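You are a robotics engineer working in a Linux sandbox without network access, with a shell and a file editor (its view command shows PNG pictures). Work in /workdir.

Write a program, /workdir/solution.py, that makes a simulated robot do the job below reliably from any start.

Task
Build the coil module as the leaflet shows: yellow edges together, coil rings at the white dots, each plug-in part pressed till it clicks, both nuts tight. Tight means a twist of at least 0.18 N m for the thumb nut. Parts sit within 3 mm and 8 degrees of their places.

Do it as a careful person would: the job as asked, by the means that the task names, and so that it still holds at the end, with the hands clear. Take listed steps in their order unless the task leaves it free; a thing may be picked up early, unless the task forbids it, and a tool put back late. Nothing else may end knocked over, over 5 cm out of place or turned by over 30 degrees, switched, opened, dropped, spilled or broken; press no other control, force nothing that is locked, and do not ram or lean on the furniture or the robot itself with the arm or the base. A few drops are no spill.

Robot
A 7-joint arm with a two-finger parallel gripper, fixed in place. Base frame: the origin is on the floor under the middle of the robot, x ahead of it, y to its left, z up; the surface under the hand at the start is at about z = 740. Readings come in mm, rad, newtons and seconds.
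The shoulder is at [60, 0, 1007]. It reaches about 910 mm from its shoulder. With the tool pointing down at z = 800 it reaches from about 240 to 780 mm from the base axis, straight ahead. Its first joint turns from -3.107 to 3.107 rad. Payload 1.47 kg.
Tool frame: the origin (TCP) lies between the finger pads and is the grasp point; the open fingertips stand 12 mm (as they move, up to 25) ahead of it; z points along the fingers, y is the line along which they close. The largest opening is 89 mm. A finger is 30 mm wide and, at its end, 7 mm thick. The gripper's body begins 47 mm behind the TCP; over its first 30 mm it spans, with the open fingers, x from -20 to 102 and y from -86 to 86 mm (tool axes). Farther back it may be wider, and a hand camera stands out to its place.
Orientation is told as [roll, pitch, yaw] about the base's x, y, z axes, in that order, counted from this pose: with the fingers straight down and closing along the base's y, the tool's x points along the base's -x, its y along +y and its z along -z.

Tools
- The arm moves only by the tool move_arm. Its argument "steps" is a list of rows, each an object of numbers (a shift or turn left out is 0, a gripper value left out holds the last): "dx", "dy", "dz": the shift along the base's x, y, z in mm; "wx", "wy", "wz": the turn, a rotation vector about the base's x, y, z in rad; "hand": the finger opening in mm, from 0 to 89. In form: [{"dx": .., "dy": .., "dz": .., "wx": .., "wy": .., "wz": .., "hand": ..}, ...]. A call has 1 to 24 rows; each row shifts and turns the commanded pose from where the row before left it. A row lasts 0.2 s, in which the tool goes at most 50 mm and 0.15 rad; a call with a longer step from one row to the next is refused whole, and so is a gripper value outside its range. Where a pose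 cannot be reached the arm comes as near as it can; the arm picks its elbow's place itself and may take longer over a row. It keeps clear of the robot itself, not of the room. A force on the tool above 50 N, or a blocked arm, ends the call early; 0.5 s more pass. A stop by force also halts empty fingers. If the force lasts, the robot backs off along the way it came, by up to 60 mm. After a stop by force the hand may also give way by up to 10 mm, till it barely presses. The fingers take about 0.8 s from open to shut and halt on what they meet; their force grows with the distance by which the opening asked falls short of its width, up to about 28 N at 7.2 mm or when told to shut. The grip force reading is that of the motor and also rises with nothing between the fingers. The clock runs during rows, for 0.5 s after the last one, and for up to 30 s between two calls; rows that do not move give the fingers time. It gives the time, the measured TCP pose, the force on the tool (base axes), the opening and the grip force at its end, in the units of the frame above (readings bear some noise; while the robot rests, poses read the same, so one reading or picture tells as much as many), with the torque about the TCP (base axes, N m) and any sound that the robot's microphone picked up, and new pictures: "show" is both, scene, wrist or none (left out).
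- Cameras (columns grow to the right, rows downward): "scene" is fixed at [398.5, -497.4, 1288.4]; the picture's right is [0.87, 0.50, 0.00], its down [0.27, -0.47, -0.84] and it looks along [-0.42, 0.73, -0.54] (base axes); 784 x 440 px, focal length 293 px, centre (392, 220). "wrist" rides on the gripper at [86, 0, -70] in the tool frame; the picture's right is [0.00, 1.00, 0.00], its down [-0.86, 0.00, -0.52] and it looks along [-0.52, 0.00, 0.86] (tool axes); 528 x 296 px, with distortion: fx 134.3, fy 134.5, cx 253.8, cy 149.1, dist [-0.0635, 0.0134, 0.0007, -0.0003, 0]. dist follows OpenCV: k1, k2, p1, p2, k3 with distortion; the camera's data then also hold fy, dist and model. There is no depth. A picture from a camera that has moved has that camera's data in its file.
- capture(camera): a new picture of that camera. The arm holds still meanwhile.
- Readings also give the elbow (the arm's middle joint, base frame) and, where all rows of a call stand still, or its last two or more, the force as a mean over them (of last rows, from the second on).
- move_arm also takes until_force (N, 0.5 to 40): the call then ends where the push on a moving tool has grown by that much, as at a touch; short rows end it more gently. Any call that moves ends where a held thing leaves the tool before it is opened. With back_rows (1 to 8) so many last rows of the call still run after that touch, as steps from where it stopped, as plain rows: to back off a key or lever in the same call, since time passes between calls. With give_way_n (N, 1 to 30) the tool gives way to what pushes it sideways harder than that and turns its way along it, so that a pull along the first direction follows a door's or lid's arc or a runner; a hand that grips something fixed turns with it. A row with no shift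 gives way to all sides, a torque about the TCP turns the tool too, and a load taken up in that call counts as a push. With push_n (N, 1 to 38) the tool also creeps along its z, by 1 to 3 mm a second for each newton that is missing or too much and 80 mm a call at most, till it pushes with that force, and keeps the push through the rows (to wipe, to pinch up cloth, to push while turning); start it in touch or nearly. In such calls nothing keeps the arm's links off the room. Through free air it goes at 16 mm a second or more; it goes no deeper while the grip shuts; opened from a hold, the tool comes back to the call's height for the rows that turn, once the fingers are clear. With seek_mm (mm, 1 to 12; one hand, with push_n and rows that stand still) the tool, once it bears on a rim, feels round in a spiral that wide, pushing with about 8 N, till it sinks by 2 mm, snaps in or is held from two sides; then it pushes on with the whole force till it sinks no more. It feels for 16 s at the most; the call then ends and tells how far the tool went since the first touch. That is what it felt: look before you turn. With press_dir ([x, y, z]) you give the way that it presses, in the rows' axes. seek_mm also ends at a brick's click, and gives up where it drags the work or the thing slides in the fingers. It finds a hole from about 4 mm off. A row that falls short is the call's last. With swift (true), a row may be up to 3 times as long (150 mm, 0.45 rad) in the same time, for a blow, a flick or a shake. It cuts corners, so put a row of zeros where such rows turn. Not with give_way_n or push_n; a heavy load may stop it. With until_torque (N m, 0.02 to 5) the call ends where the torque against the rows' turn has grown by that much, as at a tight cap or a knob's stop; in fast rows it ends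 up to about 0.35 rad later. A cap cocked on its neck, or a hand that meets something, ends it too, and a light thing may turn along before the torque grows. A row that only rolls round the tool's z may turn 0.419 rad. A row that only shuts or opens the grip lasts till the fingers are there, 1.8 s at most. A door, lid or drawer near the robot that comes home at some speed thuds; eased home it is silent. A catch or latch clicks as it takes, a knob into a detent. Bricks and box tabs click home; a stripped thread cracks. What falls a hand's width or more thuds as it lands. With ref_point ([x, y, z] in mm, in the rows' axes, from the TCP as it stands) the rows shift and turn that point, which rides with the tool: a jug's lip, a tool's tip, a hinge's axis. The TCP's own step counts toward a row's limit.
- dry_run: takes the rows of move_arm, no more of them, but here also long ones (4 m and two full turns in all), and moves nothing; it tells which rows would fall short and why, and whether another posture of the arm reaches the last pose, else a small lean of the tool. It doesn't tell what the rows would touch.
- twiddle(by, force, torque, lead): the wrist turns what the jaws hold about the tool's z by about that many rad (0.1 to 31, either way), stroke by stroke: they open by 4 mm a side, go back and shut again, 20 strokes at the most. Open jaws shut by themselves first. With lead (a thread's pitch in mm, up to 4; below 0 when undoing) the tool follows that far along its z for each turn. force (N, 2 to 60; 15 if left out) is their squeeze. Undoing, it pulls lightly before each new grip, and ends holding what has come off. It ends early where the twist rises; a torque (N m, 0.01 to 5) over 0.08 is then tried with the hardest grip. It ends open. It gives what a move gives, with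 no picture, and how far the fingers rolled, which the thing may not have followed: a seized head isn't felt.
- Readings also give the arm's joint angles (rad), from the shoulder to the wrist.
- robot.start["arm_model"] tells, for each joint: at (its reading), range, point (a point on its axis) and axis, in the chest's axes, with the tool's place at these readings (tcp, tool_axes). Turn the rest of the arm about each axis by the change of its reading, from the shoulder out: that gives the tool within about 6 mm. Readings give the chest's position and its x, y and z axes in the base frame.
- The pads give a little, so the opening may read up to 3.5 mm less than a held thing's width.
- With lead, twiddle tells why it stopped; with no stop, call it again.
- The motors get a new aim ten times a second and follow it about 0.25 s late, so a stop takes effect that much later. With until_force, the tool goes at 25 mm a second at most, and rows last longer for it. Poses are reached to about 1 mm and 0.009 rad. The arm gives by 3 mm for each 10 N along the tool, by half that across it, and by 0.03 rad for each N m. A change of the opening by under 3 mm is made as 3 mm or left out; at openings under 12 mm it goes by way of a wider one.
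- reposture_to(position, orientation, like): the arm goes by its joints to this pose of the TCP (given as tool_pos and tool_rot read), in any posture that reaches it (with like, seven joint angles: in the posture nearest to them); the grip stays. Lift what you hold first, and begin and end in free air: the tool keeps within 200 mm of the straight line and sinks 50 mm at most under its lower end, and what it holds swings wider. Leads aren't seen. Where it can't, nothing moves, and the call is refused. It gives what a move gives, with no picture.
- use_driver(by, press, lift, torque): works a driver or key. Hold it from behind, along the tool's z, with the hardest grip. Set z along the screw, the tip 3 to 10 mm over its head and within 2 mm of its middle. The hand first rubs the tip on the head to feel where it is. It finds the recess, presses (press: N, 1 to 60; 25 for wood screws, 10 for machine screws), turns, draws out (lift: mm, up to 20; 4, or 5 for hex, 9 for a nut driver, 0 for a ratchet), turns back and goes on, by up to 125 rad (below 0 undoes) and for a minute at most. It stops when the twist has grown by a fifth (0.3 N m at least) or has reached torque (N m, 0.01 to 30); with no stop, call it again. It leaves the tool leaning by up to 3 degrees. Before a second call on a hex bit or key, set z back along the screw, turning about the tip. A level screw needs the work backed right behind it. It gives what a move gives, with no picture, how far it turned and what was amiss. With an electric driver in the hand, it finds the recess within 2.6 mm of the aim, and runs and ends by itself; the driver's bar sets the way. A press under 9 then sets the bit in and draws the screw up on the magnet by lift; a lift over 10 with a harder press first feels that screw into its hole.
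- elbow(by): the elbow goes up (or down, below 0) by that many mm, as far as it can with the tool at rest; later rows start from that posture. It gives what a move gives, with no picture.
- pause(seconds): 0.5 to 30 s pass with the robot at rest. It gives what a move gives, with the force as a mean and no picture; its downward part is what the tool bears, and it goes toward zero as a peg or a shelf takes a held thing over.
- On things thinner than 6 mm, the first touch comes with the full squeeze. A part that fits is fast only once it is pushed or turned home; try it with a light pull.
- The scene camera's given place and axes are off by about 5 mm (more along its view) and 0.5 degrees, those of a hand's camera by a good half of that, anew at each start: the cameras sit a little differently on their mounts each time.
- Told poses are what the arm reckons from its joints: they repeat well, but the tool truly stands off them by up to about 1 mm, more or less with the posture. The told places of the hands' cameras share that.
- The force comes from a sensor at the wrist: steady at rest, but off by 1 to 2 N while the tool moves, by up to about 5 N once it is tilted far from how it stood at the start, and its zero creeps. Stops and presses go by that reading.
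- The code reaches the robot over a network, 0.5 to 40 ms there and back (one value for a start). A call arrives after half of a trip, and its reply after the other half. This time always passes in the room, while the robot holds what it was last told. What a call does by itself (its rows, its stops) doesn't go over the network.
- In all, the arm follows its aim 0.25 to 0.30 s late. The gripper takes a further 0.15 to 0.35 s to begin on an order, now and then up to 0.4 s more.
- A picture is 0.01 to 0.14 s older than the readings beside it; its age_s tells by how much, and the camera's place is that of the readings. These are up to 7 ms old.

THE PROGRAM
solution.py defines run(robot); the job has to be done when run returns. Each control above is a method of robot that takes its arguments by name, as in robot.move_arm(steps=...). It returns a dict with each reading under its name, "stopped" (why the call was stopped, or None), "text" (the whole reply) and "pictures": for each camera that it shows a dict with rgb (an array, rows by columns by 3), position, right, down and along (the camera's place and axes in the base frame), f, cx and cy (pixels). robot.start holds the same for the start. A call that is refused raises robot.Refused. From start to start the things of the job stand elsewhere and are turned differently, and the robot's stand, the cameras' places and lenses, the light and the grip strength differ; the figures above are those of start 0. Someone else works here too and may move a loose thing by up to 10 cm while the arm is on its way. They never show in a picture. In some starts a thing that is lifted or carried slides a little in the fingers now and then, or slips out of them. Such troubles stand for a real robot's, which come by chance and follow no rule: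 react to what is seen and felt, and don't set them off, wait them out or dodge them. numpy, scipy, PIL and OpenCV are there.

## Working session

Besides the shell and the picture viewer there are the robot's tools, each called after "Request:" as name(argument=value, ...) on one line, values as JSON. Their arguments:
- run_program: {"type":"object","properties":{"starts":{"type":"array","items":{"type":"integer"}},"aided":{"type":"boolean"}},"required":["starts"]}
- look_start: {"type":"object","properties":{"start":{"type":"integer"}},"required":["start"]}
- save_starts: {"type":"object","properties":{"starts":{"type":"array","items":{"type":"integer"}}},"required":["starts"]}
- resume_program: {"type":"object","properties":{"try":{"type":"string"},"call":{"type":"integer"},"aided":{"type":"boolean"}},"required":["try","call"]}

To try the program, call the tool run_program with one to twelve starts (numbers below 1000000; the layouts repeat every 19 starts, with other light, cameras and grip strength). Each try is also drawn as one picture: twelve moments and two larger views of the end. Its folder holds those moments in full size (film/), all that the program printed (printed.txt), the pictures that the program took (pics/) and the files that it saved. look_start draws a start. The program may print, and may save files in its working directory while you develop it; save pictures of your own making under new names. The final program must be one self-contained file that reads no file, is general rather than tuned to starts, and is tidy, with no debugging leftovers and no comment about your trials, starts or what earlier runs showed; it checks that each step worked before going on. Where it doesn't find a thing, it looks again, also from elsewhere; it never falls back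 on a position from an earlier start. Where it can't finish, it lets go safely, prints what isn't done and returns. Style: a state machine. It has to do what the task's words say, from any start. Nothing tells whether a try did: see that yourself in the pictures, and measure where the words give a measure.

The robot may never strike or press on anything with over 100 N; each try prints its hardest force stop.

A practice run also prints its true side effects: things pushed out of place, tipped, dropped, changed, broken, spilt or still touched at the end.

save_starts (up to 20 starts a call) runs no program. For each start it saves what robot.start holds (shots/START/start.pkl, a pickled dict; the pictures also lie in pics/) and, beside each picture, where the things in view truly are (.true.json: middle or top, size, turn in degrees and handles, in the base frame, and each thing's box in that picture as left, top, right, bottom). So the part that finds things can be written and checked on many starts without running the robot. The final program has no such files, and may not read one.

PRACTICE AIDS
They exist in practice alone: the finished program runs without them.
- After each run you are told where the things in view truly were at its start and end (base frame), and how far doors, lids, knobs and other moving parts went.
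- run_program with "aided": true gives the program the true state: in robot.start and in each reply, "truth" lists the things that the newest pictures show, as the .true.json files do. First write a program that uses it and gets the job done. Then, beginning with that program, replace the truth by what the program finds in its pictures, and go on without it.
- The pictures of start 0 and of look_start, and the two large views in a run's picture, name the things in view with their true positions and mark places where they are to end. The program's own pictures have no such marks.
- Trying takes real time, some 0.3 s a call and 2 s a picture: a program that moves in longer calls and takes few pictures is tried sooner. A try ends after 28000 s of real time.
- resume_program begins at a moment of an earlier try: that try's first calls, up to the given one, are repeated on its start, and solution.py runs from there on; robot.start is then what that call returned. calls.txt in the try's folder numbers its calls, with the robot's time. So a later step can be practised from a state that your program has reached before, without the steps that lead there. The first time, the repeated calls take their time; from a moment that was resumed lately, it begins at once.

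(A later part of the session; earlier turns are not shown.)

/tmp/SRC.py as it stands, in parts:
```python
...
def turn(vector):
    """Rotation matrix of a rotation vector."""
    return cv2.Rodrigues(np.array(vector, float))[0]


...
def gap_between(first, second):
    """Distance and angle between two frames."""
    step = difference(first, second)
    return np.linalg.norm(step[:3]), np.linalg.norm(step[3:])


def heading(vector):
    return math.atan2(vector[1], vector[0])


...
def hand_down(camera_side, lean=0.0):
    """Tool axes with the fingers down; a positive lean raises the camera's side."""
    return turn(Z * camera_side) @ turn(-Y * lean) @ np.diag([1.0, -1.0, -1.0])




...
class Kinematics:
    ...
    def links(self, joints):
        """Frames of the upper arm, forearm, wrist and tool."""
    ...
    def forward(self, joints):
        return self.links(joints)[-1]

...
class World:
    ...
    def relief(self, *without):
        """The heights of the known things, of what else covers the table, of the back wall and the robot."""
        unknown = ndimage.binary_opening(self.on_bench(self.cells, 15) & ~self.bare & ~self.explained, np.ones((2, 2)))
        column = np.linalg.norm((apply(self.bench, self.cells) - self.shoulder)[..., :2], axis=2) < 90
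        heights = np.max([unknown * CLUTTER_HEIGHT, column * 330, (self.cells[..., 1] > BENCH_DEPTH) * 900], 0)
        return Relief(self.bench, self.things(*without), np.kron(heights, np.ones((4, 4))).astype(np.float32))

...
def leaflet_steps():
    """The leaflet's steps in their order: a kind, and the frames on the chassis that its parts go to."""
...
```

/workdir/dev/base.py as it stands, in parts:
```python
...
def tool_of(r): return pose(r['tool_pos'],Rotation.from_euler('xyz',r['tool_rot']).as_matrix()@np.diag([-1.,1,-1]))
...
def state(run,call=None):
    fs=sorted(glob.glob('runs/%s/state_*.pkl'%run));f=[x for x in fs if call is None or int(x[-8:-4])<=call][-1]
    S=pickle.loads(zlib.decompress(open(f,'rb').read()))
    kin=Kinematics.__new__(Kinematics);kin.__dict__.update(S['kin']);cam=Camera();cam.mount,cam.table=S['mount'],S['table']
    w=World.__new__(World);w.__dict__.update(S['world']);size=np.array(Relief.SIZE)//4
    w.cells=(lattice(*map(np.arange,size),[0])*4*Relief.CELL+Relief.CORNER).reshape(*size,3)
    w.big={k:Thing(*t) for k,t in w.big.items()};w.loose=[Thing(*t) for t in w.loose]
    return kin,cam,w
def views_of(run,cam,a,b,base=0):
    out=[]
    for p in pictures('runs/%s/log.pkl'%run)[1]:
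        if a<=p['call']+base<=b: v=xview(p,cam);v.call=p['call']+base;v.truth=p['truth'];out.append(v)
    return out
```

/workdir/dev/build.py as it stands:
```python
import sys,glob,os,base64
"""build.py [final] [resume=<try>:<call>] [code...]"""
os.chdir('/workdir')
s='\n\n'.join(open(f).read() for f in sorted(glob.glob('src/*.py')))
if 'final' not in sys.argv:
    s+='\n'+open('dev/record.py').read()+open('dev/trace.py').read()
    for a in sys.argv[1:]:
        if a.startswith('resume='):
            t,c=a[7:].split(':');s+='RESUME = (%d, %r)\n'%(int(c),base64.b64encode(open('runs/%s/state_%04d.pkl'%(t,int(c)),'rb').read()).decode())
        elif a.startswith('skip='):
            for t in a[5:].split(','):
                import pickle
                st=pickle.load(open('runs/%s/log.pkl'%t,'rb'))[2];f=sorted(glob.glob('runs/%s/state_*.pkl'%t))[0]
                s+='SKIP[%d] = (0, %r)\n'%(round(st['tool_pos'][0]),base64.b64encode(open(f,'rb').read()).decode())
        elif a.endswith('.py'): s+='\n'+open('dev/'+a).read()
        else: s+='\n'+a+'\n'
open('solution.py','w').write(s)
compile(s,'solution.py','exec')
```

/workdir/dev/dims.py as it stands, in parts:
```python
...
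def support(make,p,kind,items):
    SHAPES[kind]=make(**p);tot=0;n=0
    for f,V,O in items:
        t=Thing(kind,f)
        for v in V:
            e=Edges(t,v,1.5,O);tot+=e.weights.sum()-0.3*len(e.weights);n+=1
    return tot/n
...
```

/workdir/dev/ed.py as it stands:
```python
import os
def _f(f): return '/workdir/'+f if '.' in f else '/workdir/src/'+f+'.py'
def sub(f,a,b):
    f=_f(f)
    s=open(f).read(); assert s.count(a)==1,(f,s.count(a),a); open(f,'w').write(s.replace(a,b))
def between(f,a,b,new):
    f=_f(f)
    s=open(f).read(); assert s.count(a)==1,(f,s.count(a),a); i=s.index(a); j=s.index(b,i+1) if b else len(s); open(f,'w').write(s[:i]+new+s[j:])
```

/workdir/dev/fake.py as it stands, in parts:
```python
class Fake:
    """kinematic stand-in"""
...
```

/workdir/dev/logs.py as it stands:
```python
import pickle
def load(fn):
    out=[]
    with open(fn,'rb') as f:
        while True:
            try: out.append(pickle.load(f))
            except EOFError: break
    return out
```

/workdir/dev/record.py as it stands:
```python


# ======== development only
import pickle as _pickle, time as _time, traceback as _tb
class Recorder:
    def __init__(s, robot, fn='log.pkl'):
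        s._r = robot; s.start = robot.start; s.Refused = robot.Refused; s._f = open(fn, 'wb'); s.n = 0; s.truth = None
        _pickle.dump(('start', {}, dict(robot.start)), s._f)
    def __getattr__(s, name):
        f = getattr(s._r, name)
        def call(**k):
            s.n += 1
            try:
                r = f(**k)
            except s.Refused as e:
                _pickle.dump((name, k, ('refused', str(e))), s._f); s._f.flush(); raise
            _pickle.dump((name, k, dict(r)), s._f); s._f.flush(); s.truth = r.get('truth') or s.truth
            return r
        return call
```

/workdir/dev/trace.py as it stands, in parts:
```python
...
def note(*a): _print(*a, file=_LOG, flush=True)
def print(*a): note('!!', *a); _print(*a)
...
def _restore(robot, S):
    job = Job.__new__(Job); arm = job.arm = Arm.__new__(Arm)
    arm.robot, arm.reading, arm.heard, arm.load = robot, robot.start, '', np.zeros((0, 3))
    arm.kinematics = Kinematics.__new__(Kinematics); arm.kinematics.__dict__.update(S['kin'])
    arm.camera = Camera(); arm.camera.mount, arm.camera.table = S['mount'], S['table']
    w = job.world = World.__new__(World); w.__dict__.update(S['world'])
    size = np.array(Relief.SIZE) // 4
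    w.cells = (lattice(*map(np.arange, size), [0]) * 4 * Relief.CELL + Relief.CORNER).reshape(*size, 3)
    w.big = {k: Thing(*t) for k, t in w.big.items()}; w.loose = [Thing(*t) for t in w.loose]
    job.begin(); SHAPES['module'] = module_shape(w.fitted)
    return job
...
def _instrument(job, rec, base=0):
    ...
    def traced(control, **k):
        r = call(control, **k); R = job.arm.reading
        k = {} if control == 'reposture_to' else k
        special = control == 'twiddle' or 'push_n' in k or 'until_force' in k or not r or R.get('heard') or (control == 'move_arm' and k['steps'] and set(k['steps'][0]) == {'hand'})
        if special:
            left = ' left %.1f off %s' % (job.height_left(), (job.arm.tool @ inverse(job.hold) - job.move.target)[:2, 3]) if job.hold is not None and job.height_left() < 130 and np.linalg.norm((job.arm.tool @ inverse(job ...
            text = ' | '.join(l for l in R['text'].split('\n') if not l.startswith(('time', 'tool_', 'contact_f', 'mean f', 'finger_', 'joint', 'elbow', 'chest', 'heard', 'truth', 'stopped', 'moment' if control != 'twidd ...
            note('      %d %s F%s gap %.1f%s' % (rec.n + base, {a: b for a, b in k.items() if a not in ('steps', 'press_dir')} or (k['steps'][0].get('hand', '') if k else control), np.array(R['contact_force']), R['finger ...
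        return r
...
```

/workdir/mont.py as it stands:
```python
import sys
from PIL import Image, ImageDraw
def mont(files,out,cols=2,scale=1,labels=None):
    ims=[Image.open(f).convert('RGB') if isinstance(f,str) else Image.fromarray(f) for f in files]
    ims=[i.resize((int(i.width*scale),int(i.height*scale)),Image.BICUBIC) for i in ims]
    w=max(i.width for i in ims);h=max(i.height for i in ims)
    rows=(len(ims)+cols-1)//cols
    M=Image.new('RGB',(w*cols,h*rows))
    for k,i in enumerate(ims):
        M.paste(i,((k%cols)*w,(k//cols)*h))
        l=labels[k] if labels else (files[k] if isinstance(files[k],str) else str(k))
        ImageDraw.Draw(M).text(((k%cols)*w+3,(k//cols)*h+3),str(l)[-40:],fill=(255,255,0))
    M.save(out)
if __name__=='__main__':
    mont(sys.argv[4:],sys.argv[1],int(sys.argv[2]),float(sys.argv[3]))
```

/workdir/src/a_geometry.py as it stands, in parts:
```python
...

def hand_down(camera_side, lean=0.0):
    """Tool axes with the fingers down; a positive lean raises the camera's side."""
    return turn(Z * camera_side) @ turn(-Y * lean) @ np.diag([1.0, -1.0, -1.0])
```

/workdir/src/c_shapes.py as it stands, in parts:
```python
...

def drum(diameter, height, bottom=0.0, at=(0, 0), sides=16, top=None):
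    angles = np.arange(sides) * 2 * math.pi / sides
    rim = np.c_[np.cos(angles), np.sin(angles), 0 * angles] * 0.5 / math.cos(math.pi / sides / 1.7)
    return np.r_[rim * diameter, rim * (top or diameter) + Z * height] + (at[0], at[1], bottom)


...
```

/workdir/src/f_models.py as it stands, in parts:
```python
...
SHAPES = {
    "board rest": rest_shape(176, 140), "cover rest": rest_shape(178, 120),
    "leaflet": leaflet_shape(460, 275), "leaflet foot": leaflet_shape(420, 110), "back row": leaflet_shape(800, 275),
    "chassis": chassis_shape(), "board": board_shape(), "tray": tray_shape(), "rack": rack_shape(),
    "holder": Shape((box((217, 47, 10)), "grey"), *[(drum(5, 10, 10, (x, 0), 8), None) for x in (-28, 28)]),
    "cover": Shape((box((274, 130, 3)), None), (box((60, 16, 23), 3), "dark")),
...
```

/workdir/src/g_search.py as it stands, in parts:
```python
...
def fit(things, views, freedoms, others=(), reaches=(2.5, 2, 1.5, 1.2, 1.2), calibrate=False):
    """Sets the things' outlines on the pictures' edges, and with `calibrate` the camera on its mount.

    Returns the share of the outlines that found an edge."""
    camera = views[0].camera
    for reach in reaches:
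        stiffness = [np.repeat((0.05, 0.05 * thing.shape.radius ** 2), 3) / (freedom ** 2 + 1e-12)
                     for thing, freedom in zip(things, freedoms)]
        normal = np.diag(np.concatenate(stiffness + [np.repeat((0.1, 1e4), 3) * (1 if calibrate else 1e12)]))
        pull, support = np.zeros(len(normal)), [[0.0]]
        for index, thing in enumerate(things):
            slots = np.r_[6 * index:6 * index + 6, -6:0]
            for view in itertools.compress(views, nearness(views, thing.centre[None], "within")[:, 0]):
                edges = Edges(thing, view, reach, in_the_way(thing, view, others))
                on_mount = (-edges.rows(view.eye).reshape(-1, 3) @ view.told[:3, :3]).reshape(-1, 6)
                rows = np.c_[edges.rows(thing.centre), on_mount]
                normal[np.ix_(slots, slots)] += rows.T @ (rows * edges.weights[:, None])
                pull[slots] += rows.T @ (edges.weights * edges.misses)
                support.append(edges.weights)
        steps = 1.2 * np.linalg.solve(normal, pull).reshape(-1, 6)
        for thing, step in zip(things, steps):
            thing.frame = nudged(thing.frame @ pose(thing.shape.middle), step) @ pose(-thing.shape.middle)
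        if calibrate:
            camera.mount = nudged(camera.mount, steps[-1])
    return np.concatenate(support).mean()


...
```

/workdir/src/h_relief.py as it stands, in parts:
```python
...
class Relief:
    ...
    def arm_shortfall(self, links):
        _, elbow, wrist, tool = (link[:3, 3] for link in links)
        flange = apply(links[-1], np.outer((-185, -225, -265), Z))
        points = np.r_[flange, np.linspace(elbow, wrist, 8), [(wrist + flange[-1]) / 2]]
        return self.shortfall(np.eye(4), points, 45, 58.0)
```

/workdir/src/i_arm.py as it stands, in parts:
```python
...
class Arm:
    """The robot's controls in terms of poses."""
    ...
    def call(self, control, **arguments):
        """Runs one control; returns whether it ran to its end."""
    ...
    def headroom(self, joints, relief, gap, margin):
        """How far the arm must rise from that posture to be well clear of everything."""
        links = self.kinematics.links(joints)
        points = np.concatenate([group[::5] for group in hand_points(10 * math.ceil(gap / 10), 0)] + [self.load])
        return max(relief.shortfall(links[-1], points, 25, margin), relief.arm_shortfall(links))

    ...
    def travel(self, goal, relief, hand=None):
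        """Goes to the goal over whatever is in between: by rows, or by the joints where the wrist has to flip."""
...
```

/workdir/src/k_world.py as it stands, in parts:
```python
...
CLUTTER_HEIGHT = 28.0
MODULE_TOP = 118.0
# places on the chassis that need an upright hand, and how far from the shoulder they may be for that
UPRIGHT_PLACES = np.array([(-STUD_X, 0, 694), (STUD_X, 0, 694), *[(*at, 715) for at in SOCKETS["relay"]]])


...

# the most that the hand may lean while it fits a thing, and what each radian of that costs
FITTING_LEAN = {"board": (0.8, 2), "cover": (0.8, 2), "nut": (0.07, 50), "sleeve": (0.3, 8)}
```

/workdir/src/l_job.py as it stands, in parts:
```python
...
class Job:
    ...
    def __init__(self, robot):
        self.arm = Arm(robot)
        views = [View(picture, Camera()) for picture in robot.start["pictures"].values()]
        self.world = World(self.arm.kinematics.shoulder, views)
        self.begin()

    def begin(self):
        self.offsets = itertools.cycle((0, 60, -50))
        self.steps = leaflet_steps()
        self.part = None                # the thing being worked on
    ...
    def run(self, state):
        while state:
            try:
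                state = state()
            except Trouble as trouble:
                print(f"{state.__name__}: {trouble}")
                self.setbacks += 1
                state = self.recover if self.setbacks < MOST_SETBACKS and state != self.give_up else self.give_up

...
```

```bash
cd /workdir/dev; export OMP_NUM_THREADS=1; cat > e.py <<'E'
from ed import *
sub('c_shapes','sides=16, top=None):','sides=16):')
sub('c_shapes','''    rim = np.c_[np.cos(angles), np.sin(angles), 0 * angles] * 0.5 / math.cos(math.pi / sides / 1.7)
    return np.r_[rim * diameter, rim * (top or diameter) + Z * height] + (at[0], at[1], bottom)''','''    rim = np.c_[np.cos(angles), np.sin(angles), 0 * angles] * 0.5 / math.cos(math.pi / sides / 1.7) * diameter
    return np.r_[rim, rim + Z * height] + (at[0], at[1], bottom)''')
sub('a_geometry','''def hand_down(camera_side, lean=0.0):
    """Tool axes with the fingers down; a positive lean raises the camera's side."""
    return turn(Z * camera_side) @ turn(-Y * lean) @ np.diag([1.0, -1.0, -1.0])''','''def hand_down(camera_side):
    """Tool axes with the fingers down and the camera toward that heading."""
    return turn(Z * camera_side) @ np.diag([1.0, -1.0, -1.0])''')
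sub('g_search','''on its mount.

    Returns the share of the outlines that found an edge."""''','''on its mount."""''')
sub('g_search','pull, support = np.zeros(len(normal)), [[0.0]]','pull = np.zeros(len(normal))')
sub('g_search','''                support.append(edges.weights)
''','')
sub('g_search','''    return np.concatenate(support).mean()
''','')
sub('h_relief','_, elbow, wrist, tool = (link[:3, 3] for link in links)','elbow, wrist = links[1][:3, 3], links[2][:3, 3]')
sub('l_job','''        self.begin()

    def begin(self):
        self.offsets = itertools.cycle((0, 60, -50))
''','''        self.offsets = itertools.cycle((0, 60, -50))    # of the stations, from one tour of the bench to the next
''')
sub('l_job','''            except Trouble as trouble:
''','''            except (Trouble, ValueError, LookupError) as trouble:       # the last two: pictures that yield nothing
''')
sub('k_world','''

# the most that the hand may lean while it fits a thing, and what each radian of that costs
FITTING_LEAN = {"board": (0.8, 2), "cover": (0.8, 2), "nut": (0.07, 50), "sleeve": (0.3, 8)}
''','')
sub('k_world','''MODULE_TOP = 118.0
''','''MODULE_TOP = 118.0
# the most that the hand may lean while it fits a thing, and what each radian of that costs
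FITTING_LEAN = {"board": (0.8, 2), "cover": (0.8, 2), "nut": (0.07, 50), "sleeve": (0.3, 8)}
''')
sub('dev/trace.py','''    job.begin(); SHAPES''','''    job.__dict__.update(offsets=itertools.cycle((0, 60, -50)), steps=leaflet_steps(), part=None, move=None, hold=None, attempts=0, module_doubted=False, chassis_slid=False, tours=0, setbacks=0); SHAPES''')
sub('dev/trace.py','''        special = control''','''        if 'out of reach' in R['text']: note('      %d SHORT %s' % (rec.n + base, R['text'].split('as far as the arm can: ')[1].split('\\n')[0][:110]))
        special = control''')
sub('dev/trace.py','''        r = call(control, **k); R''','''        try: r = call(control, **k)
        except Trouble as e: note('      %d REFUSED %s' % (rec.n + base, e)); raise
        R''')
E
python e.py; tail -3 ../src/k_world.py; cat fake.py | head -50; cat tr.sh
```

```text
            if back is not None:
                yield [(back.target @ flat_pose(0, 0, 0, spin), 0) for spin in (0, math.pi)]
        yield lying + self.table_places(thing, relief, turn(-math.pi / 2 * X))
class Fake:
    """kinematic stand-in"""
    class Refused(Exception): pass
    def __init__(s,st):
        s.start=st;s.kin=Kinematics(st);s.tool=tool_of(st);s.q=np.array(st['joint angles']);s.gap=89;s.t=0;s.path=[]
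    def r(s): return dict(stopped=None,time=s.t,tool_pos=s.tool[:3,3].tolist(),tool_rot=Rotation.from_matrix(s.tool[:3,:3]*(-1,1,-1)).as_euler('xyz').tolist(),finger_gap=s.gap,**{'joint angles':s.q})
    def move_arm(s,steps,**k):
        for w in steps:
            d=np.array([w.get(k,0) for k in ROW_KEYS]);assert np.linalg.norm(d[:3])<=50 and np.linalg.norm(d[3:])<=.15
            s.tool=nudged(s.tool,d);s.gap=w.get('hand',s.gap);q=s.kin.solve(s.tool,near=s.q,spare=0);s.t+=.2;s.path.append(s.tool)
            if q is None: print('short',s.tool[:3,3])
            else: s.q=q
        return s.r()
    def reposture_to(s,position,orientation,like): s.q=np.array(like);print('repost');return s.r()
    def capture(s,camera): return {'pictures':s.start['pictures']}
#!/bin/bash
# tr.sh run [from to]
sed -e 's/ was asked; the commanded pose now lies on the row.s line, as far along as the tool got//; s/; the commanded pose is now the measured one//; s/it sank and bears again, or is held from two sides/sank/; s/the tool went since the first touch:/went/; s/until_force/uf/; s/ truth off/ TO/' runs/$1/trace.txt | grep -v "^\[.*\(choose\|plan\|pick\|carry\|verify\|count_in\)$" | cut -c1-${W:-190} | sed -n "${2:-1},${3:-9999}p"
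```

```bash
cd /workdir; export OMP_NUM_THREADS=1; cat > dev/x.py <<'E'
from base import *
exec(open('dev/fake.py').read())
class F(Fake):
    def r(s): return dict(Fake.r(s),text='')
    def reposture_to(s,position,orientation,like):
        for q in np.linspace(s.q,like,8): s.worst=max(s.worst,s.arm.headroom(q,s.relief,s.gap,10));s.top=max(s.top,s.kin.forward(q)[2,3])
        s.n+=1;s.q=np.array(like);s.tool=s.kin.forward(s.q);return s.r()
for run in ('023_start1','023_start16','022_start9','023_start7'):
    L=load('runs/%s/log.pkl'%run);prev=L[0][2];last=-9
    for i,(n,k,r) in enumerate(L[1:],1):
        if isinstance(r,tuple) or 'tool_pos' not in r: continue
        a,b=np.array(prev['joint angles']),np.array(r['joint angles'])
        if (a[5]*b[5]<0 or i in(245,760)) and i>last+5 and i>90 and n=='move_arm':
            last=i
            j=next(j for j in range(i,i+30) if L[j][0]=='capture');goal=tool_of(L[j-1][2])
            if (run,i)==('023_start1',245): 
                kk=L[247][1];goal=tool_of(dict(tool_pos=kk['position'],tool_rot=kk['orientation']))
            kin,cam,w=state(run,i);f=F(L[0][2]);f.tool=tool_of(prev);f.q=a;f.gap=prev['finger_gap'];f.relief=w.relief();f.worst=-999;f.n=0;f.top=0
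            arm=Arm(f);arm.reading=f.r();f.arm=arm;t=time.time()
            try: arm.travel(goal,f.relief)
            except Trouble as e: print('T',e)
            print(run,i,'rep',f.n,'worst %.0f top %.0f'%(f.worst,f.top),'miss %.1f %.3f'%gap_between(goal,arm.tool),'%.1fs'%(time.time()-t))
        prev=r
E
python dev/x.py 2>&1 | tail -40
```

```text
023_start1 237 rep 4 worst -44 top 872 miss 0.0 0.000 0.2s
023_start1 245 rep 4 worst -46 top 951 miss 0.0 0.000 0.2s
023_start1 262 rep 4 worst -44 top 946 miss 0.0 0.000 0.2s
023_start1 618 rep 3 worst -47 top 878 miss 0.0 0.000 0.2s
023_start1 630 rep 4 worst -29 top 828 miss 0.0 0.000 0.2s
023_start1 653 rep 3 worst -50 top 890 miss 0.0 0.000 0.2s
023_start1 661 rep 3 worst -50 top 897 miss 0.0 0.000 0.2s
023_start1 760 rep 0 worst -999 top 0 miss 0.0 0.000 0.0s
023_start1 860 rep 0 worst -999 top 0 miss 0.0 0.000 0.1s
023_start16 745 rep 3 worst -47 top 893 miss 0.0 0.000 0.2s
023_start16 758 rep 3 worst -57 top 906 miss 0.1 0.000 0.2s
023_start16 804 rep 3 worst -50 top 868 miss 1.2 0.000 0.2s
023_start16 817 rep 3 worst -44 top 853 miss 0.1 0.000 0.2s
023_start16 1036 rep 3 worst -29 top 919 miss 0.0 0.000 0.2s
023_start16 1047 rep 3 worst -5 top 948 miss 0.0 0.000 0.1s
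022_start9 93 rep 0 worst -999 top 0 miss 0.0 0.000 0.1s
022_start9 245 rep 0 worst -999 top 0 miss 0.1 0.000 0.1s
022_start9 749 rep 3 worst -52 top 929 miss 0.0 0.000 0.2s
022_start9 760 rep 0 worst -999 top 0 miss 0.1 0.000 0.0s
022_start9 992 rep 3 worst -59 top 906 miss 0.1 0.000 0.2s
022_start9 1011 rep 3 worst -53 top 874 miss 0.1 0.000 0.1s
023_start7 235 rep 3 worst -53 top 929 miss 0.0 0.000 0.1s
023_start7 243 rep 3 worst -48 top 945 miss 0.1 0.000 0.2s
023_start7 770 rep 4 worst -35 top 892 miss 0.0 0.000 0.1s
023_start7 807 rep 2 worst -29 top 836 miss 2.2 0.000 0.1s
```

```bash
cd /workdir; export OMP_NUM_THREADS=1; python dev/build.py "LIMIT=30"; du -sh runs; df -h /workdir | tail -1
```

```text
3.1G	runs
/dev/vda        252G  4.8G   77G   6% /
```

Request:
run_program(starts=[19,25,28,29])

```text
start 19: the program ran to its end; ended at 2445 s after 1124 calls; force stops 0; side effects: none; picture: runs/024_start19/film.png
truly, at the start (base frame, mm): module chassis middle [455.0, 424.0, 796.0], turned -43.0 degrees; circuit board middle [259.0, 731.0, 773.0], turned -123.0 degrees; spacer sleeve middle [283.0, 321.0, 788.0], turned -44.0 degrees; spacer sleeve middle [412.0, 196.0, 788.0], turned -44.0 degrees; guard cover middle [758.0, 196.0, 772.0], turned 135.0 degrees; plug-in coil middle [-46.0, 587.0, 747.0], turned 23.0 degrees; plug-in coil middle [-10.0, 512.0, 747.0], turned -159.0 degrees; plug-in coil middle [105.0, 485.0, 783.0], turned -47.0 degrees; plug-in coil middle [118.0, 404.0, 751.0], turned -46.0 degrees; plug-in coil middle [55.0, 608.0, 783.0], turned -47.0 degrees; plug-in coil middle [97.0, 563.0, 783.0], turned -47.0 degrees; plug-in coil middle [140.0, 518.0, 783.0], turned -47.0 degrees; plug-in coil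 middle [208.0, 477.0, 754.0], turned -39.0 degrees; capacitor middle [684.0, 81.0, 749.0], turned -162.0 degrees; capacitor middle [595.0, 7.0, 749.0], turned 176.0 degrees; relay middle [365.0, 333.0, 746.0], turned -49.0 degrees
truly, at the end (base frame, mm): module chassis middle [455.0, 424.0, 796.0], turned -43.0 degrees; circuit board middle [454.0, 425.0, 776.0], turned -43.0 degrees; spacer sleeve middle [364.0, 509.0, 799.0], turned 92.0 degrees; spacer sleeve middle [546.0, 340.0, 799.0], turned 31.0 degrees; guard cover middle [454.0, 425.0, 850.0], turned 137.0 degrees; plug-in coil middle [409.0, 493.0, 795.0], turned -43.0 degrees; plug-in coil middle [432.0, 518.0, 795.0], turned -43.0 degrees; plug-in coil middle [502.0, 359.0, 795.0], turned -44.0 degrees; plug-in coil middle [385.0, 468.0, 795.0], turned -44.0 degrees; plug-in coil middle [479.0, 334.0, 795.0], turned -44.0 degrees; plug-in coil middle [548.0, 408.0, 795.0], turned -44.0 degrees; plug-in coil middle [525.0, 383.0, 795.0], turned -44.0 degrees; plug-in coil middle [363.0, 444.0, 795.0], turned -43.0 degrees; capacitor middle [480.0, 404.0, 782.0], turned -60.0 degrees; capacitor middle [432.0, 449.0, 782.0], turned 49.0 degrees; relay middle [471.0, 481.0, 779.0], turned -43.0 degrees
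pick: the arm does not get to a pose
pick: the capacitor is not as it was seen
the capacitor is not where it was
carry: the way was blocked: stopped in row 20: the held thing left the tool; the commanded pose is now the measured one
the relay is not where it was
The coil module is built.

start 25: the program ran to its end; ended at 2240 s after 1002 calls; force stops 0; side effects: none; picture: runs/024_start25/film.png
truly, at the start (base frame, mm): module chassis middle [396.0, 467.0, 796.0], turned -46.0 degrees; circuit board middle [195.0, 794.0, 776.0], turned -174.0 degrees; spacer sleeve middle [235.0, 424.0, 788.0], turned -47.0 degrees; spacer sleeve middle [357.0, 291.0, 788.0], turned -47.0 degrees; guard cover middle [645.0, 256.0, 772.0], turned -44.0 degrees; plug-in coil middle [-70.0, 608.0, 754.0], turned 35.0 degrees; plug-in coil middle [-28.0, 550.0, 747.0], turned 63.0 degrees; plug-in coil middle [73.0, 541.0, 783.0], turned -37.0 degrees; plug-in coil middle [111.0, 460.0, 749.0], turned -151.0 degrees; plug-in coil middle [-20.0, 684.0, 751.0], turned 54.0 degrees; plug-in coil middle [53.0, 617.0, 783.0], turned -37.0 degrees; plug-in coil middle [102.0, 579.0, 783.0], turned -37.0 degrees; plug-in coil middle [161.0, 520.0, 758.0], turned -139.0 degrees; capacitor middle [578.0, 174.0, 749.0], turned -102.0 degrees; capacitor middle [272.0, 243.0, 749.0], turned -10.0 degrees; relay middle [443.0, 74.0, 746.0], turned 13.0 degrees
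truly, at the end (base frame, mm): module chassis middle [396.0, 467.0, 796.0], turned -46.0 degrees; circuit board middle [396.0, 466.0, 776.0], turned -46.0 degrees; spacer sleeve middle [482.0, 378.0, 799.0], turned 32.0 degrees; spacer sleeve middle [310.0, 556.0, 799.0], turned -48.0 degrees; guard cover middle [396.0, 467.0, 850.0], turned -46.0 degrees; plug-in coil middle [489.0, 444.0, 795.0], turned -46.0 degrees; plug-in coil middle [354.0, 536.0, 795.0], turned -46.0 degrees; plug-in coil middle [465.0, 421.0, 795.0], turned -47.0 degrees; plug-in coil middle [329.0, 511.0, 795.0], turned -46.0 degrees; plug-in coil middle [378.0, 560.0, 795.0], turned -46.0 degrees; plug-in coil middle [416.0, 374.0, 795.0], turned -47.0 degrees; plug-in coil middle [440.0, 397.0, 795.0], turned -46.0 degrees; plug-in coil middle [305.0, 488.0, 795.0], turned -45.0 degrees; capacitor middle [375.0, 491.0, 782.0], turned -67.0 degrees; capacitor middle [421.0, 443.0, 782.0], turned -58.0 degrees; relay middle [416.0, 520.0, 779.0], turned -46.0 degrees
the fuse is not where it was
The coil module is built.

start 28: the program ran to its end; ended at 2562 s after 1488 calls; force stops 0; side effects: none; picture: runs/024_start28/film.png
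truly, at the start (base frame, mm): module chassis middle [482.0, 458.0, 796.0], turned -47.0 degrees; circuit board middle [211.0, 776.0, 776.0], turned -45.0 degrees; spacer sleeve middle [235.0, 468.0, 788.0], turned -45.0 degrees; spacer sleeve middle [361.0, 340.0, 788.0], turned -45.0 degrees; guard cover middle [746.0, 250.0, 772.0], turned 127.0 degrees; plug-in coil middle [-15.0, 733.0, 748.0], turned -82.0 degrees; plug-in coil middle [64.0, 639.0, 783.0], turned -45.0 degrees; plug-in coil middle [105.0, 562.0, 754.0], turned -152.0 degrees; plug-in coil middle [140.0, 486.0, 747.0], turned -5.0 degrees; plug-in coil middle [74.0, 780.0, 747.0], turned 172.0 degrees; plug-in coil middle [98.0, 672.0, 783.0], turned -45.0 degrees; plug-in coil middle [142.0, 628.0, 783.0], turned -45.0 degrees; plug-in coil middle [214.0, 515.0, 747.0], turned 79.0 degrees; capacitor middle [670.0, 122.0, 749.0], turned 115.0 degrees; capacitor middle [469.0, 303.0, 749.0], turned -37.0 degrees; relay middle [517.0, 84.0, 746.0], turned 59.0 degrees
truly, at the end (base frame, mm): module chassis middle [482.0, 458.0, 796.0], turned -47.0 degrees; circuit board middle [482.0, 458.0, 776.0], turned -47.0 degrees; spacer sleeve middle [235.0, 468.0, 788.0], turned -45.0 degrees; spacer sleeve middle [361.0, 340.0, 788.0], turned -45.0 degrees; guard cover middle [746.0, 250.0, 772.0], turned 127.0 degrees; plug-in coil middle [465.0, 552.0, 795.0], turned -47.0 degrees; plug-in coil middle [501.0, 365.0, 795.0], turned -47.0 degrees; plug-in coil middle [391.0, 481.0, 795.0], turned -47.0 degrees; plug-in coil middle [575.0, 435.0, 795.0], turned -46.0 degrees; plug-in coil middle [441.0, 528.0, 795.0], turned -47.0 degrees; plug-in coil middle [551.0, 412.0, 795.0], turned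 -47.0 degrees; plug-in coil middle [526.0, 388.0, 795.0], turned -47.0 degrees; plug-in coil middle [416.0, 505.0, 795.0], turned -46.0 degrees; capacitor middle [507.0, 436.0, 782.0], turned -65.0 degrees; capacitor middle [461.0, 483.0, 782.0], turned -46.0 degrees; relay middle [538.0, 475.0, 779.0], turned 133.0 degrees
carry: the way was blocked: stopped in row 8: the held thing left the tool; the commanded pose is now the measured one
the coil is not where it was
pick: the terminal is not as it was seen
the terminal is not where it was
set_down: the fuse does not go into its slot on the tray
set_down: the fuse does not go into its slot on the tray
set_down: the fuse does not go into its slot on the tray
set_down: the fuse does not go into its slot on the tray
set_down: the fuse does not go into its slot on the tray
set_down: the fuse does not go into its slot on the tray
set_down: the fuse does not go into its slot on the tray
set_down: the fuse does not go into its slot on the tray
set_down: the fuse does not go into its slot on the tray

start 29: the program ran to its end; ended at 2254 s after 1115 calls; force stops 3, the hardest at 69 N; side effects: none; picture: runs/024_start29/film.png
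truly, at the start (base frame, mm): module chassis middle [398.0, 479.0, 796.0], turned -49.0 degrees; circuit board middle [99.0, 761.0, 776.0], turned -39.0 degrees; spacer sleeve middle [190.0, 426.0, 788.0], turned -37.0 degrees; spacer sleeve middle [334.0, 319.0, 788.0], turned -37.0 degrees; guard cover middle [748.0, 380.0, 771.0], turned 51.0 degrees; plug-in coil middle [-24.0, 638.0, 783.0], turned -45.0 degrees; plug-in coil middle [-37.0, 552.0, 747.0], turned -44.0 degrees; plug-in coil middle [42.0, 500.0, 747.0], turned 28.0 degrees; plug-in coil middle [102.0, 447.0, 750.0], turned -15.0 degrees; plug-in coil middle [10.0, 672.0, 783.0], turned -45.0 degrees; plug-in coil middle [54.0, 628.0, 783.0], turned -45.0 degrees; plug-in coil middle [79.0, 566.0, 783.0], turned 156.0 degrees; plug-in coil middle [142.0, 540.0, 783.0], turned -45.0 degrees; capacitor middle [383.0, 130.0, 749.0], turned 40.0 degrees; capacitor middle [454.0, 69.0, 749.0], turned -108.0 degrees; relay middle [361.0, 206.0, 753.0], turned -26.0 degrees
truly, at the end (base frame, mm): module chassis middle [398.0, 479.0, 796.0], turned -49.0 degrees; circuit board middle [411.0, 474.0, 818.0], turned -52.0 degrees; spacer sleeve middle [190.0, 426.0, 788.0], turned -37.0 degrees; spacer sleeve middle [334.0, 319.0, 788.0], turned -37.0 degrees; guard cover middle [748.0, 380.0, 771.0], turned 51.0 degrees; plug-in coil middle [394.0, 512.0, 857.0], turned 2.0 degrees; plug-in coil middle [503.0, 443.0, 806.0], turned -51.0 degrees; plug-in coil middle [507.0, 548.0, 747.0], turned 103.0 degrees; plug-in coil middle [402.0, 518.0, 853.0], turned -72.0 degrees; plug-in coil middle [477.0, 422.0, 809.0], turned -52.0 degrees; plug-in coil middle [450.0, 399.0, 811.0], turned -52.0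 degrees; plug-in coil middle [387.0, 476.0, 823.0], turned -145.0 degrees; plug-in coil middle [424.0, 379.0, 813.0], turned -52.0 degrees; capacitor middle [433.0, 449.0, 812.0], turned 41.0 degrees; capacitor middle [625.0, 72.0, 760.0], turned -66.0 degrees; relay middle [361.0, 206.0, 753.0], turned -26.0 degrees
carry: the way was blocked: stopped in row 9: the held thing left the tool; the commanded pose is now the measured one
the coil is not where it was
pick: the coil is not as it was seen
carry: the way was blocked: stopped in row 19: the held thing left the tool; the commanded pose is now the measured one
the coil is not where it was
carry: the module is not where it was
carry: the capacitor met something on its way down
pick: the capacitor is not as it was seen
carry: the capacitor met something on its way down
carry: the module is not where it was
carry: the module is not where it was
carry: the capacitor met something on its way down
carry: the module is not where it was
carry: the way was blocked: stopped in row 2: the arm was blocked (hand on something outside); the commanded pose is now the measured one
carry: the module is not where it was
Not done: 1 x capacitor, and the steps after it.
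```

```bash
cd /workdir; export OMP_NUM_THREADS=1; W=190 dev/tr.sh 024_start29 | head -150
```

```text
[0 t=0 r=0] survey
    leaf 38 chas 67 boar 55 tray 56 hold 60 rack 54 cove 45 cove 48 nut 73 nut 71 slee 62 rela 61 slee 61 capa 59 fuse 59 rela 57 capa 55 coil 47 coil 45 coil 44 coil 44 coil 43 coil 43 coil
[61 t=76 r=299] find_module
      module by 3 0.74 [-0.3  0.1 -0.5] 0.01
[67 t=122 r=328] inspect
    board 0.67 at [ 99.7 762.1 775.9] tilt 1 
    FIT board w38 o50/50 lean 30>30 c1.7 hold [ 6.   0.  31.5]
      81 {'uf': 6} F[0.5 0.1 0. ] gap 50.0   
      82 0.0 F[-0.2 -0.6  1.6] gap 36.0   
      in_hand [-0.7  0.   0.7] [ 0.  -0.1  0. ]
[90 t=166 r=375] thread
      91 {'uf': 5} F[ 0.3 -1.  -1.8] gap 36.0 left 6.6 off [-0.2 -0. ]   
      92 {'uf': 5} F[ 0.2 -0.5 -2.2] gap 36.0 left 0.4 off [-0.1  0.2]  #3: touch 
      93 50.0 F[-0.1  0.2  0.1] gap 49.6 left 0.5 off [-0.1  0.2]   
      seating 0.0 0.43
[95 t=175 r=386] look_under
    rest 0.42
[105 t=195 r=403] inspect
    coil 0.39 at [143.5 541.6 783.3] tilt 1 
    FIT coil w2 o14/14 lean 1>0 c0.3 hold [-9.5  0.  39.9]
      123 {'uf': 6} F[0.3 0.3 0.4] gap 13.6   
      124 0.0 F[-0.9 -0.7  0.6] gap 2.8   
      in_hand [-0. -0. -0.] [0. 0. 0.]
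      module by 1 0.42 [0.1 0.6 0. ] -0.00
      module by 1 0.40 [0.4 0.2 0. ] 0.06
[133 t=248 r=472] plug
      134 {'uf': 3} F[0.7 0.1 1.1] gap 2.4 left 8.1 off [-0.3  0.4]  #6: touch 
      135 {'push_n': 24, 'seek_mm': 4} F[ 0.  -0.5  0.3] gap 2.4 left 0.4 off [-0.9  0. ] snap #3: sank went [-0.2, -0.2, -6.2]
      136 14.0 F[ 0.4  0.  -0.4] gap 14.0 left -0.4 off [0.1 0.7]   
[137 t=257 r=489] inspect
    coil 0.39 at [ 59.3 628.4 783.7] tilt 1 
    FIT coil w2 o14/14 lean 1>0 c0.3 hold [-9.5  0.  39.9]
      158 {'uf': 6} F[ 0.7  0.2 -0.4] gap 14.4   
      159 0.0 F[ 0.8  0.2 -0.2] gap 2.4   
      161  F[ 0.4 -0.1 -0.2] gap 0.0 thud #9: the held thing left the tool 
!! carry: the way was blocked: stopped in row 9: the held thing left the tool
[161 t=307 r=539] recover
      162 14.0 F[0.5 0.  0.1] gap 14.0   
[163 t=309 r=542] inspect
!! the coil is not where it was
    coil 0.00 at [212.2 585.6 783.6] tilt 0 
[175 t=331 r=567] inspect
    coil 0.51 at [154.3 608.2 773.4] tilt 0 
    FIT coil w2 o14/14 lean 0>0 c0.3 hold [-5.5  0.  39.9]
      194 {'uf': 6} F[0.5 0.5 0.4] gap 13.6   
      195 0.0 F[0.4 0.5 0.3] gap 2.4   
      in_hand [-0.   0.  -0.2] [-0. -0. -0.]
      module by 1 0.47 [-0.3 -0.   0. ] -0.06
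      module by 1 0.33 [0.  0.2 0. ] 0.20
[204 t=382 r=619] plug
      205 {'uf': 3} F[0.3 0.  0.7] gap 2.4 left 9.4 off [0.4 0.2]  #5: touch 
      206 {'push_n': 24, 'seek_mm': 4} F[ 0.2 -0.5  1.8] gap 2.4 left 0.9 off [-0.1  0.1] snap #3: sank went [-0.7, 0.1, -6.7]
      207 14.0 F[0.4 0.  0.1] gap 14.0 left 0.0 off [0.6 0.5]   
[208 t=390 r=629] inspect
    coil 0.40 at [ 15.2 672.6 783.7] tilt 0 
    FIT coil w2 o14/14 lean 0>0 c0.3 hold [-9.5  0.  39.9]
      223 {'uf': 6} F[0.7 0.2 0.2] gap 13.6   
      224 0.0 F[0.6 0.6 0. ] gap 2.4   
      in_hand [ 0.  0. -0.] [-0.  0. -0.]
      module by 1 0.48 [-0.  -0.1 -0. ] -0.24
      module by 1 0.41 [ 0.2 -0.1 -0. ] 0.25
[232 t=442 r=680] plug
      233 {'uf': 3} F[0.2 0.1 0.6] gap 2.4 left 8.5 off [ 0.5 -0. ]  #6: touch 
      234 {'push_n': 24, 'seek_mm': 4} F[-0.4 -1.   1.9] gap 2.4 left 1.2 off [ 0.3 -0.1] snap #3: sank went [0.2, -0.4, -6.5]
      235 14.0 F[ 0.2 -0.1  0.1] gap 14.0 left 0.8 off [0.8 0.3]   
[236 t=450 r=690] inspect
    coil 0.35 at [ 90.3 567.1 783. ] tilt 0 
    FIT coil w2 o14/14 lean 0>0 c0.3 hold [-9.5  0.  39.9]
!! pick: the coil is not as it was seen
[248 t=476 r=715] recover
      249 14.0 F[ 0.3  0.1 -0.4] gap 14.0   
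[250 t=478 r=716] inspect
    coil 0.34 at [ 90.5 567.1 783.1] tilt 0 
    FIT coil w2 o14/14 lean 0>0 c0.3 hold [-5.5  0.  39.9]
      264 {'uf': 6} F[ 0.5  0.1 -0.2] gap 14.4   
      265 0.0 F[-0.2 -0.6 -0.3] gap 2.4   
      in_hand [-0.   0.  -1.6] [0.  0.1 0. ]
      module by 1 0.42 [-0.3  0.3  0. ] -0.36
      module by 1 0.40 [ 0.  -0.2  0. ] -0.20
[277 t=528 r=773] plug
      278 {'uf': 3} F[0.8 0.5 0.1] gap 2.4 left 10.6 off [-0.   0.1]  #4: touch 
      279 {'push_n': 24, 'seek_mm': 4} F[ 0.4 -0.4  2. ] gap 2.4 left 2.6 off [ 2. -2.] snap #3: sank went [1.6, -2.1, -8.2]
      280 14.0 F[ 0.7  0.7 -0.2] gap 14.0 left 1.6 off [ 2.  -1.1]   
[281 t=540 r=794] inspect
    coil 0.36 at [-11.3 647.2 782.2] tilt 28 
    FIT coil w7 o19/19 lean 20>7 c2.2 hold [19.  -1.5 63.6]
      299 {'uf': 6} F[ 0.7  0.5 -0.2] gap 18.4   
      300 0.0 F[0.5 1.1 0.1] gap 6.8   
      in_hand [-0.6 -0.   2.4] [-0.  -0.5 -0. ]
      module by 1 0.52 [ 0.7 -0.8 -0. ] 0.27
      module by 1 0.51 [ 0.3 -0.4  0. ] -0.07
[308 t=590 r=861] plug
      309 {'uf': 3} F[-0.3  0.3  0.4] gap 6.4 left 7.4 off [-0.4  0.1]  #6: touch 
      310 {'push_n': 24, 'seek_mm': 4} F[-0.2  0.2  0.6] gap 6.8 left -0.4 off [-0.3 -0.6] snap #3: sank went [0.3, -1.6, -7.7]
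      311 19.0 F[ 0.   0.3 -0.4] gap 18.8 left -1.4 off [-0.4 -0.5]   
[312 t=602 r=882] inspect
    coil 0.50 at [ 43.6 501.6 747.3] tilt 84 
    stop coil w7 o19/19 lean 2>83 c4.6 hold [19.  29.  56.3]
      331 {'uf': 6} F[ 0.1  0.  -0.2] gap 19.2   
      332 0.0 F[ 0.1  0.  -0.5] gap 6.8   
      in_hand [-1.8 -0.   0.4] [-0.   0.3 -0. ]
[336 t=655 r=924] set_down
      337 {'uf': 3} F[0.4 1.3 0.2] gap 6.4 left 0.8 off [-0.1  0.5]  #10: touch 
      338 19.0 F[ 0.5  1.  -0.3] gap 18.8 left 0.9 off [-0.1  0.5]   
    FIT coil w2 o14/14 lean 0>0 c0.3 hold [-5.5  0.  39.9]
      346 {'uf': 6} F[ 0.2  0.2 -0.3] gap 14.0   
      347 0.0 F[ 0.2  0.2 -0.3] gap 2.4   
      in_hand [-0.1 -0.  -0.3] [ 0.  -0.4  0. ]
      module by 1 0.36 [-1.  -0.1  0. ] 0.09
      module by 1 0.35 [-0.   0.1  0. ] 0.04
[357 t=689 r=959] plug
      358 {'uf': 3} F[ 0.4 -0.1  0.6] gap 2.4 left 8.6 off [0.2 0.6]  #6: touch 
      359 {'push_n': 24, 'seek_mm': 4} F[ 0.6 -0.4  1.3] gap 2.4 left 1.2 off [1.  0.7] snap #3: sank went [0.4, -0.1, -7.3]
      360 14.0 F[ 0.2  0.5 -0.3] gap 14.0 left -0.2 off [1.4 2. ]   
[361 t=699 r=975] inspect
    coil 0.51 at [-36.6 551.9 747.3] tilt 84 
    stop coil w7 o19/19 lean 2>83 c2.5 hold [19.  17.1 54.7]
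      380 {'uf': 6} F[ 0.8  0.3 -0.4] gap 18.4   
      381 0.0 F[ 0.8  0.5 -0.5] gap 6.4   
      384  F[ 0.4  0.9 -0.6] gap 0.0  #19: the held thing left the tool 
!! carry: the way was blocked: stopped in row 19: the held thing left the tool
[384 t=747 r=1026] recover
      385 19.0 F[ 0.4  1.  -0.6] gap 18.8   
[386 t=750 r=1028] inspect
!! the coil is not where it was
    coil 0.00 at [182.  564.  785.2] tilt 61 
[401 t=775 r=1053] inspect
    coil 0.53 at [233.  523.8 752.1] tilt 85 
    stop coil w7 o19/19 lean 16>83 c3.3 hold [19.  23.  55.5]
      417 {'uf': 6} F[ 0.5  0.3 -0.4] gap 18.4   
      418 0.0 F[ 0.9  0.5 -0.7] gap 6.8   
      in_hand [-3.7  0.   0.6] [-0.   0.2  0. ]
[426 t=825 r=1093] set_down
      427 {'uf': 3} F[0.2 1.1 1.6] gap 6.4 left -1.3 off [0.2 1. ]  #11: touch 
      428 19.0 F[0.5 1.5 1.1] gap 18.8 left -1.2 off [0.5 1.3]   
    FIT coil w2 o14/14 lean 0>0 c0.3 hold [-9.5  0.  39.9]
      439 {'uf': 6} F[ 0.6  0.3 -0.2] gap 14.0   
      440 0.0 F[ 0.9  0.5 -0.2] gap 2.4   
      in_hand [-0.  -0.  -1.8] [ 0.  -0.3 -0. ]
      module by 1 0.42 [ 1.   1.4 -0. ] -0.09
      module by 1 0.31 [-1.2 -0.4  0. ] 0.44
[450 t=862 r=1126] plug
      451 {'uf': 3} F[1.3 0.7 0.7] gap 2.4 left 10.2 off [0.5 0.4]  #5: touch 
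      452 {'push_n': 24, 'seek_mm': 4} F[0.9 0.  1.7] gap 2.4 left 2.0 off [ 0.5 -1.3] snap #3: sank went [0.1, -1.7, -7.7]
      453 14.0 F[ 0.9  0.3 -0.2] gap 14.0 left 1.5 off [ 1.2 -0.8]   
[454 t=875 r=1146] inspect
    coil 0.47 at [ 94.2 444.7 746.9] tilt 98 
    stop coil w7 o19/19 lean 22>83 c4.8 hold [19.  24.8 53.7]
      469 {'uf': 6} F[ 0.4  0.6 -0.1] gap 18.8   
      470 0.0 F[ 0.4  0.3 -0.1] gap 6.8   
```

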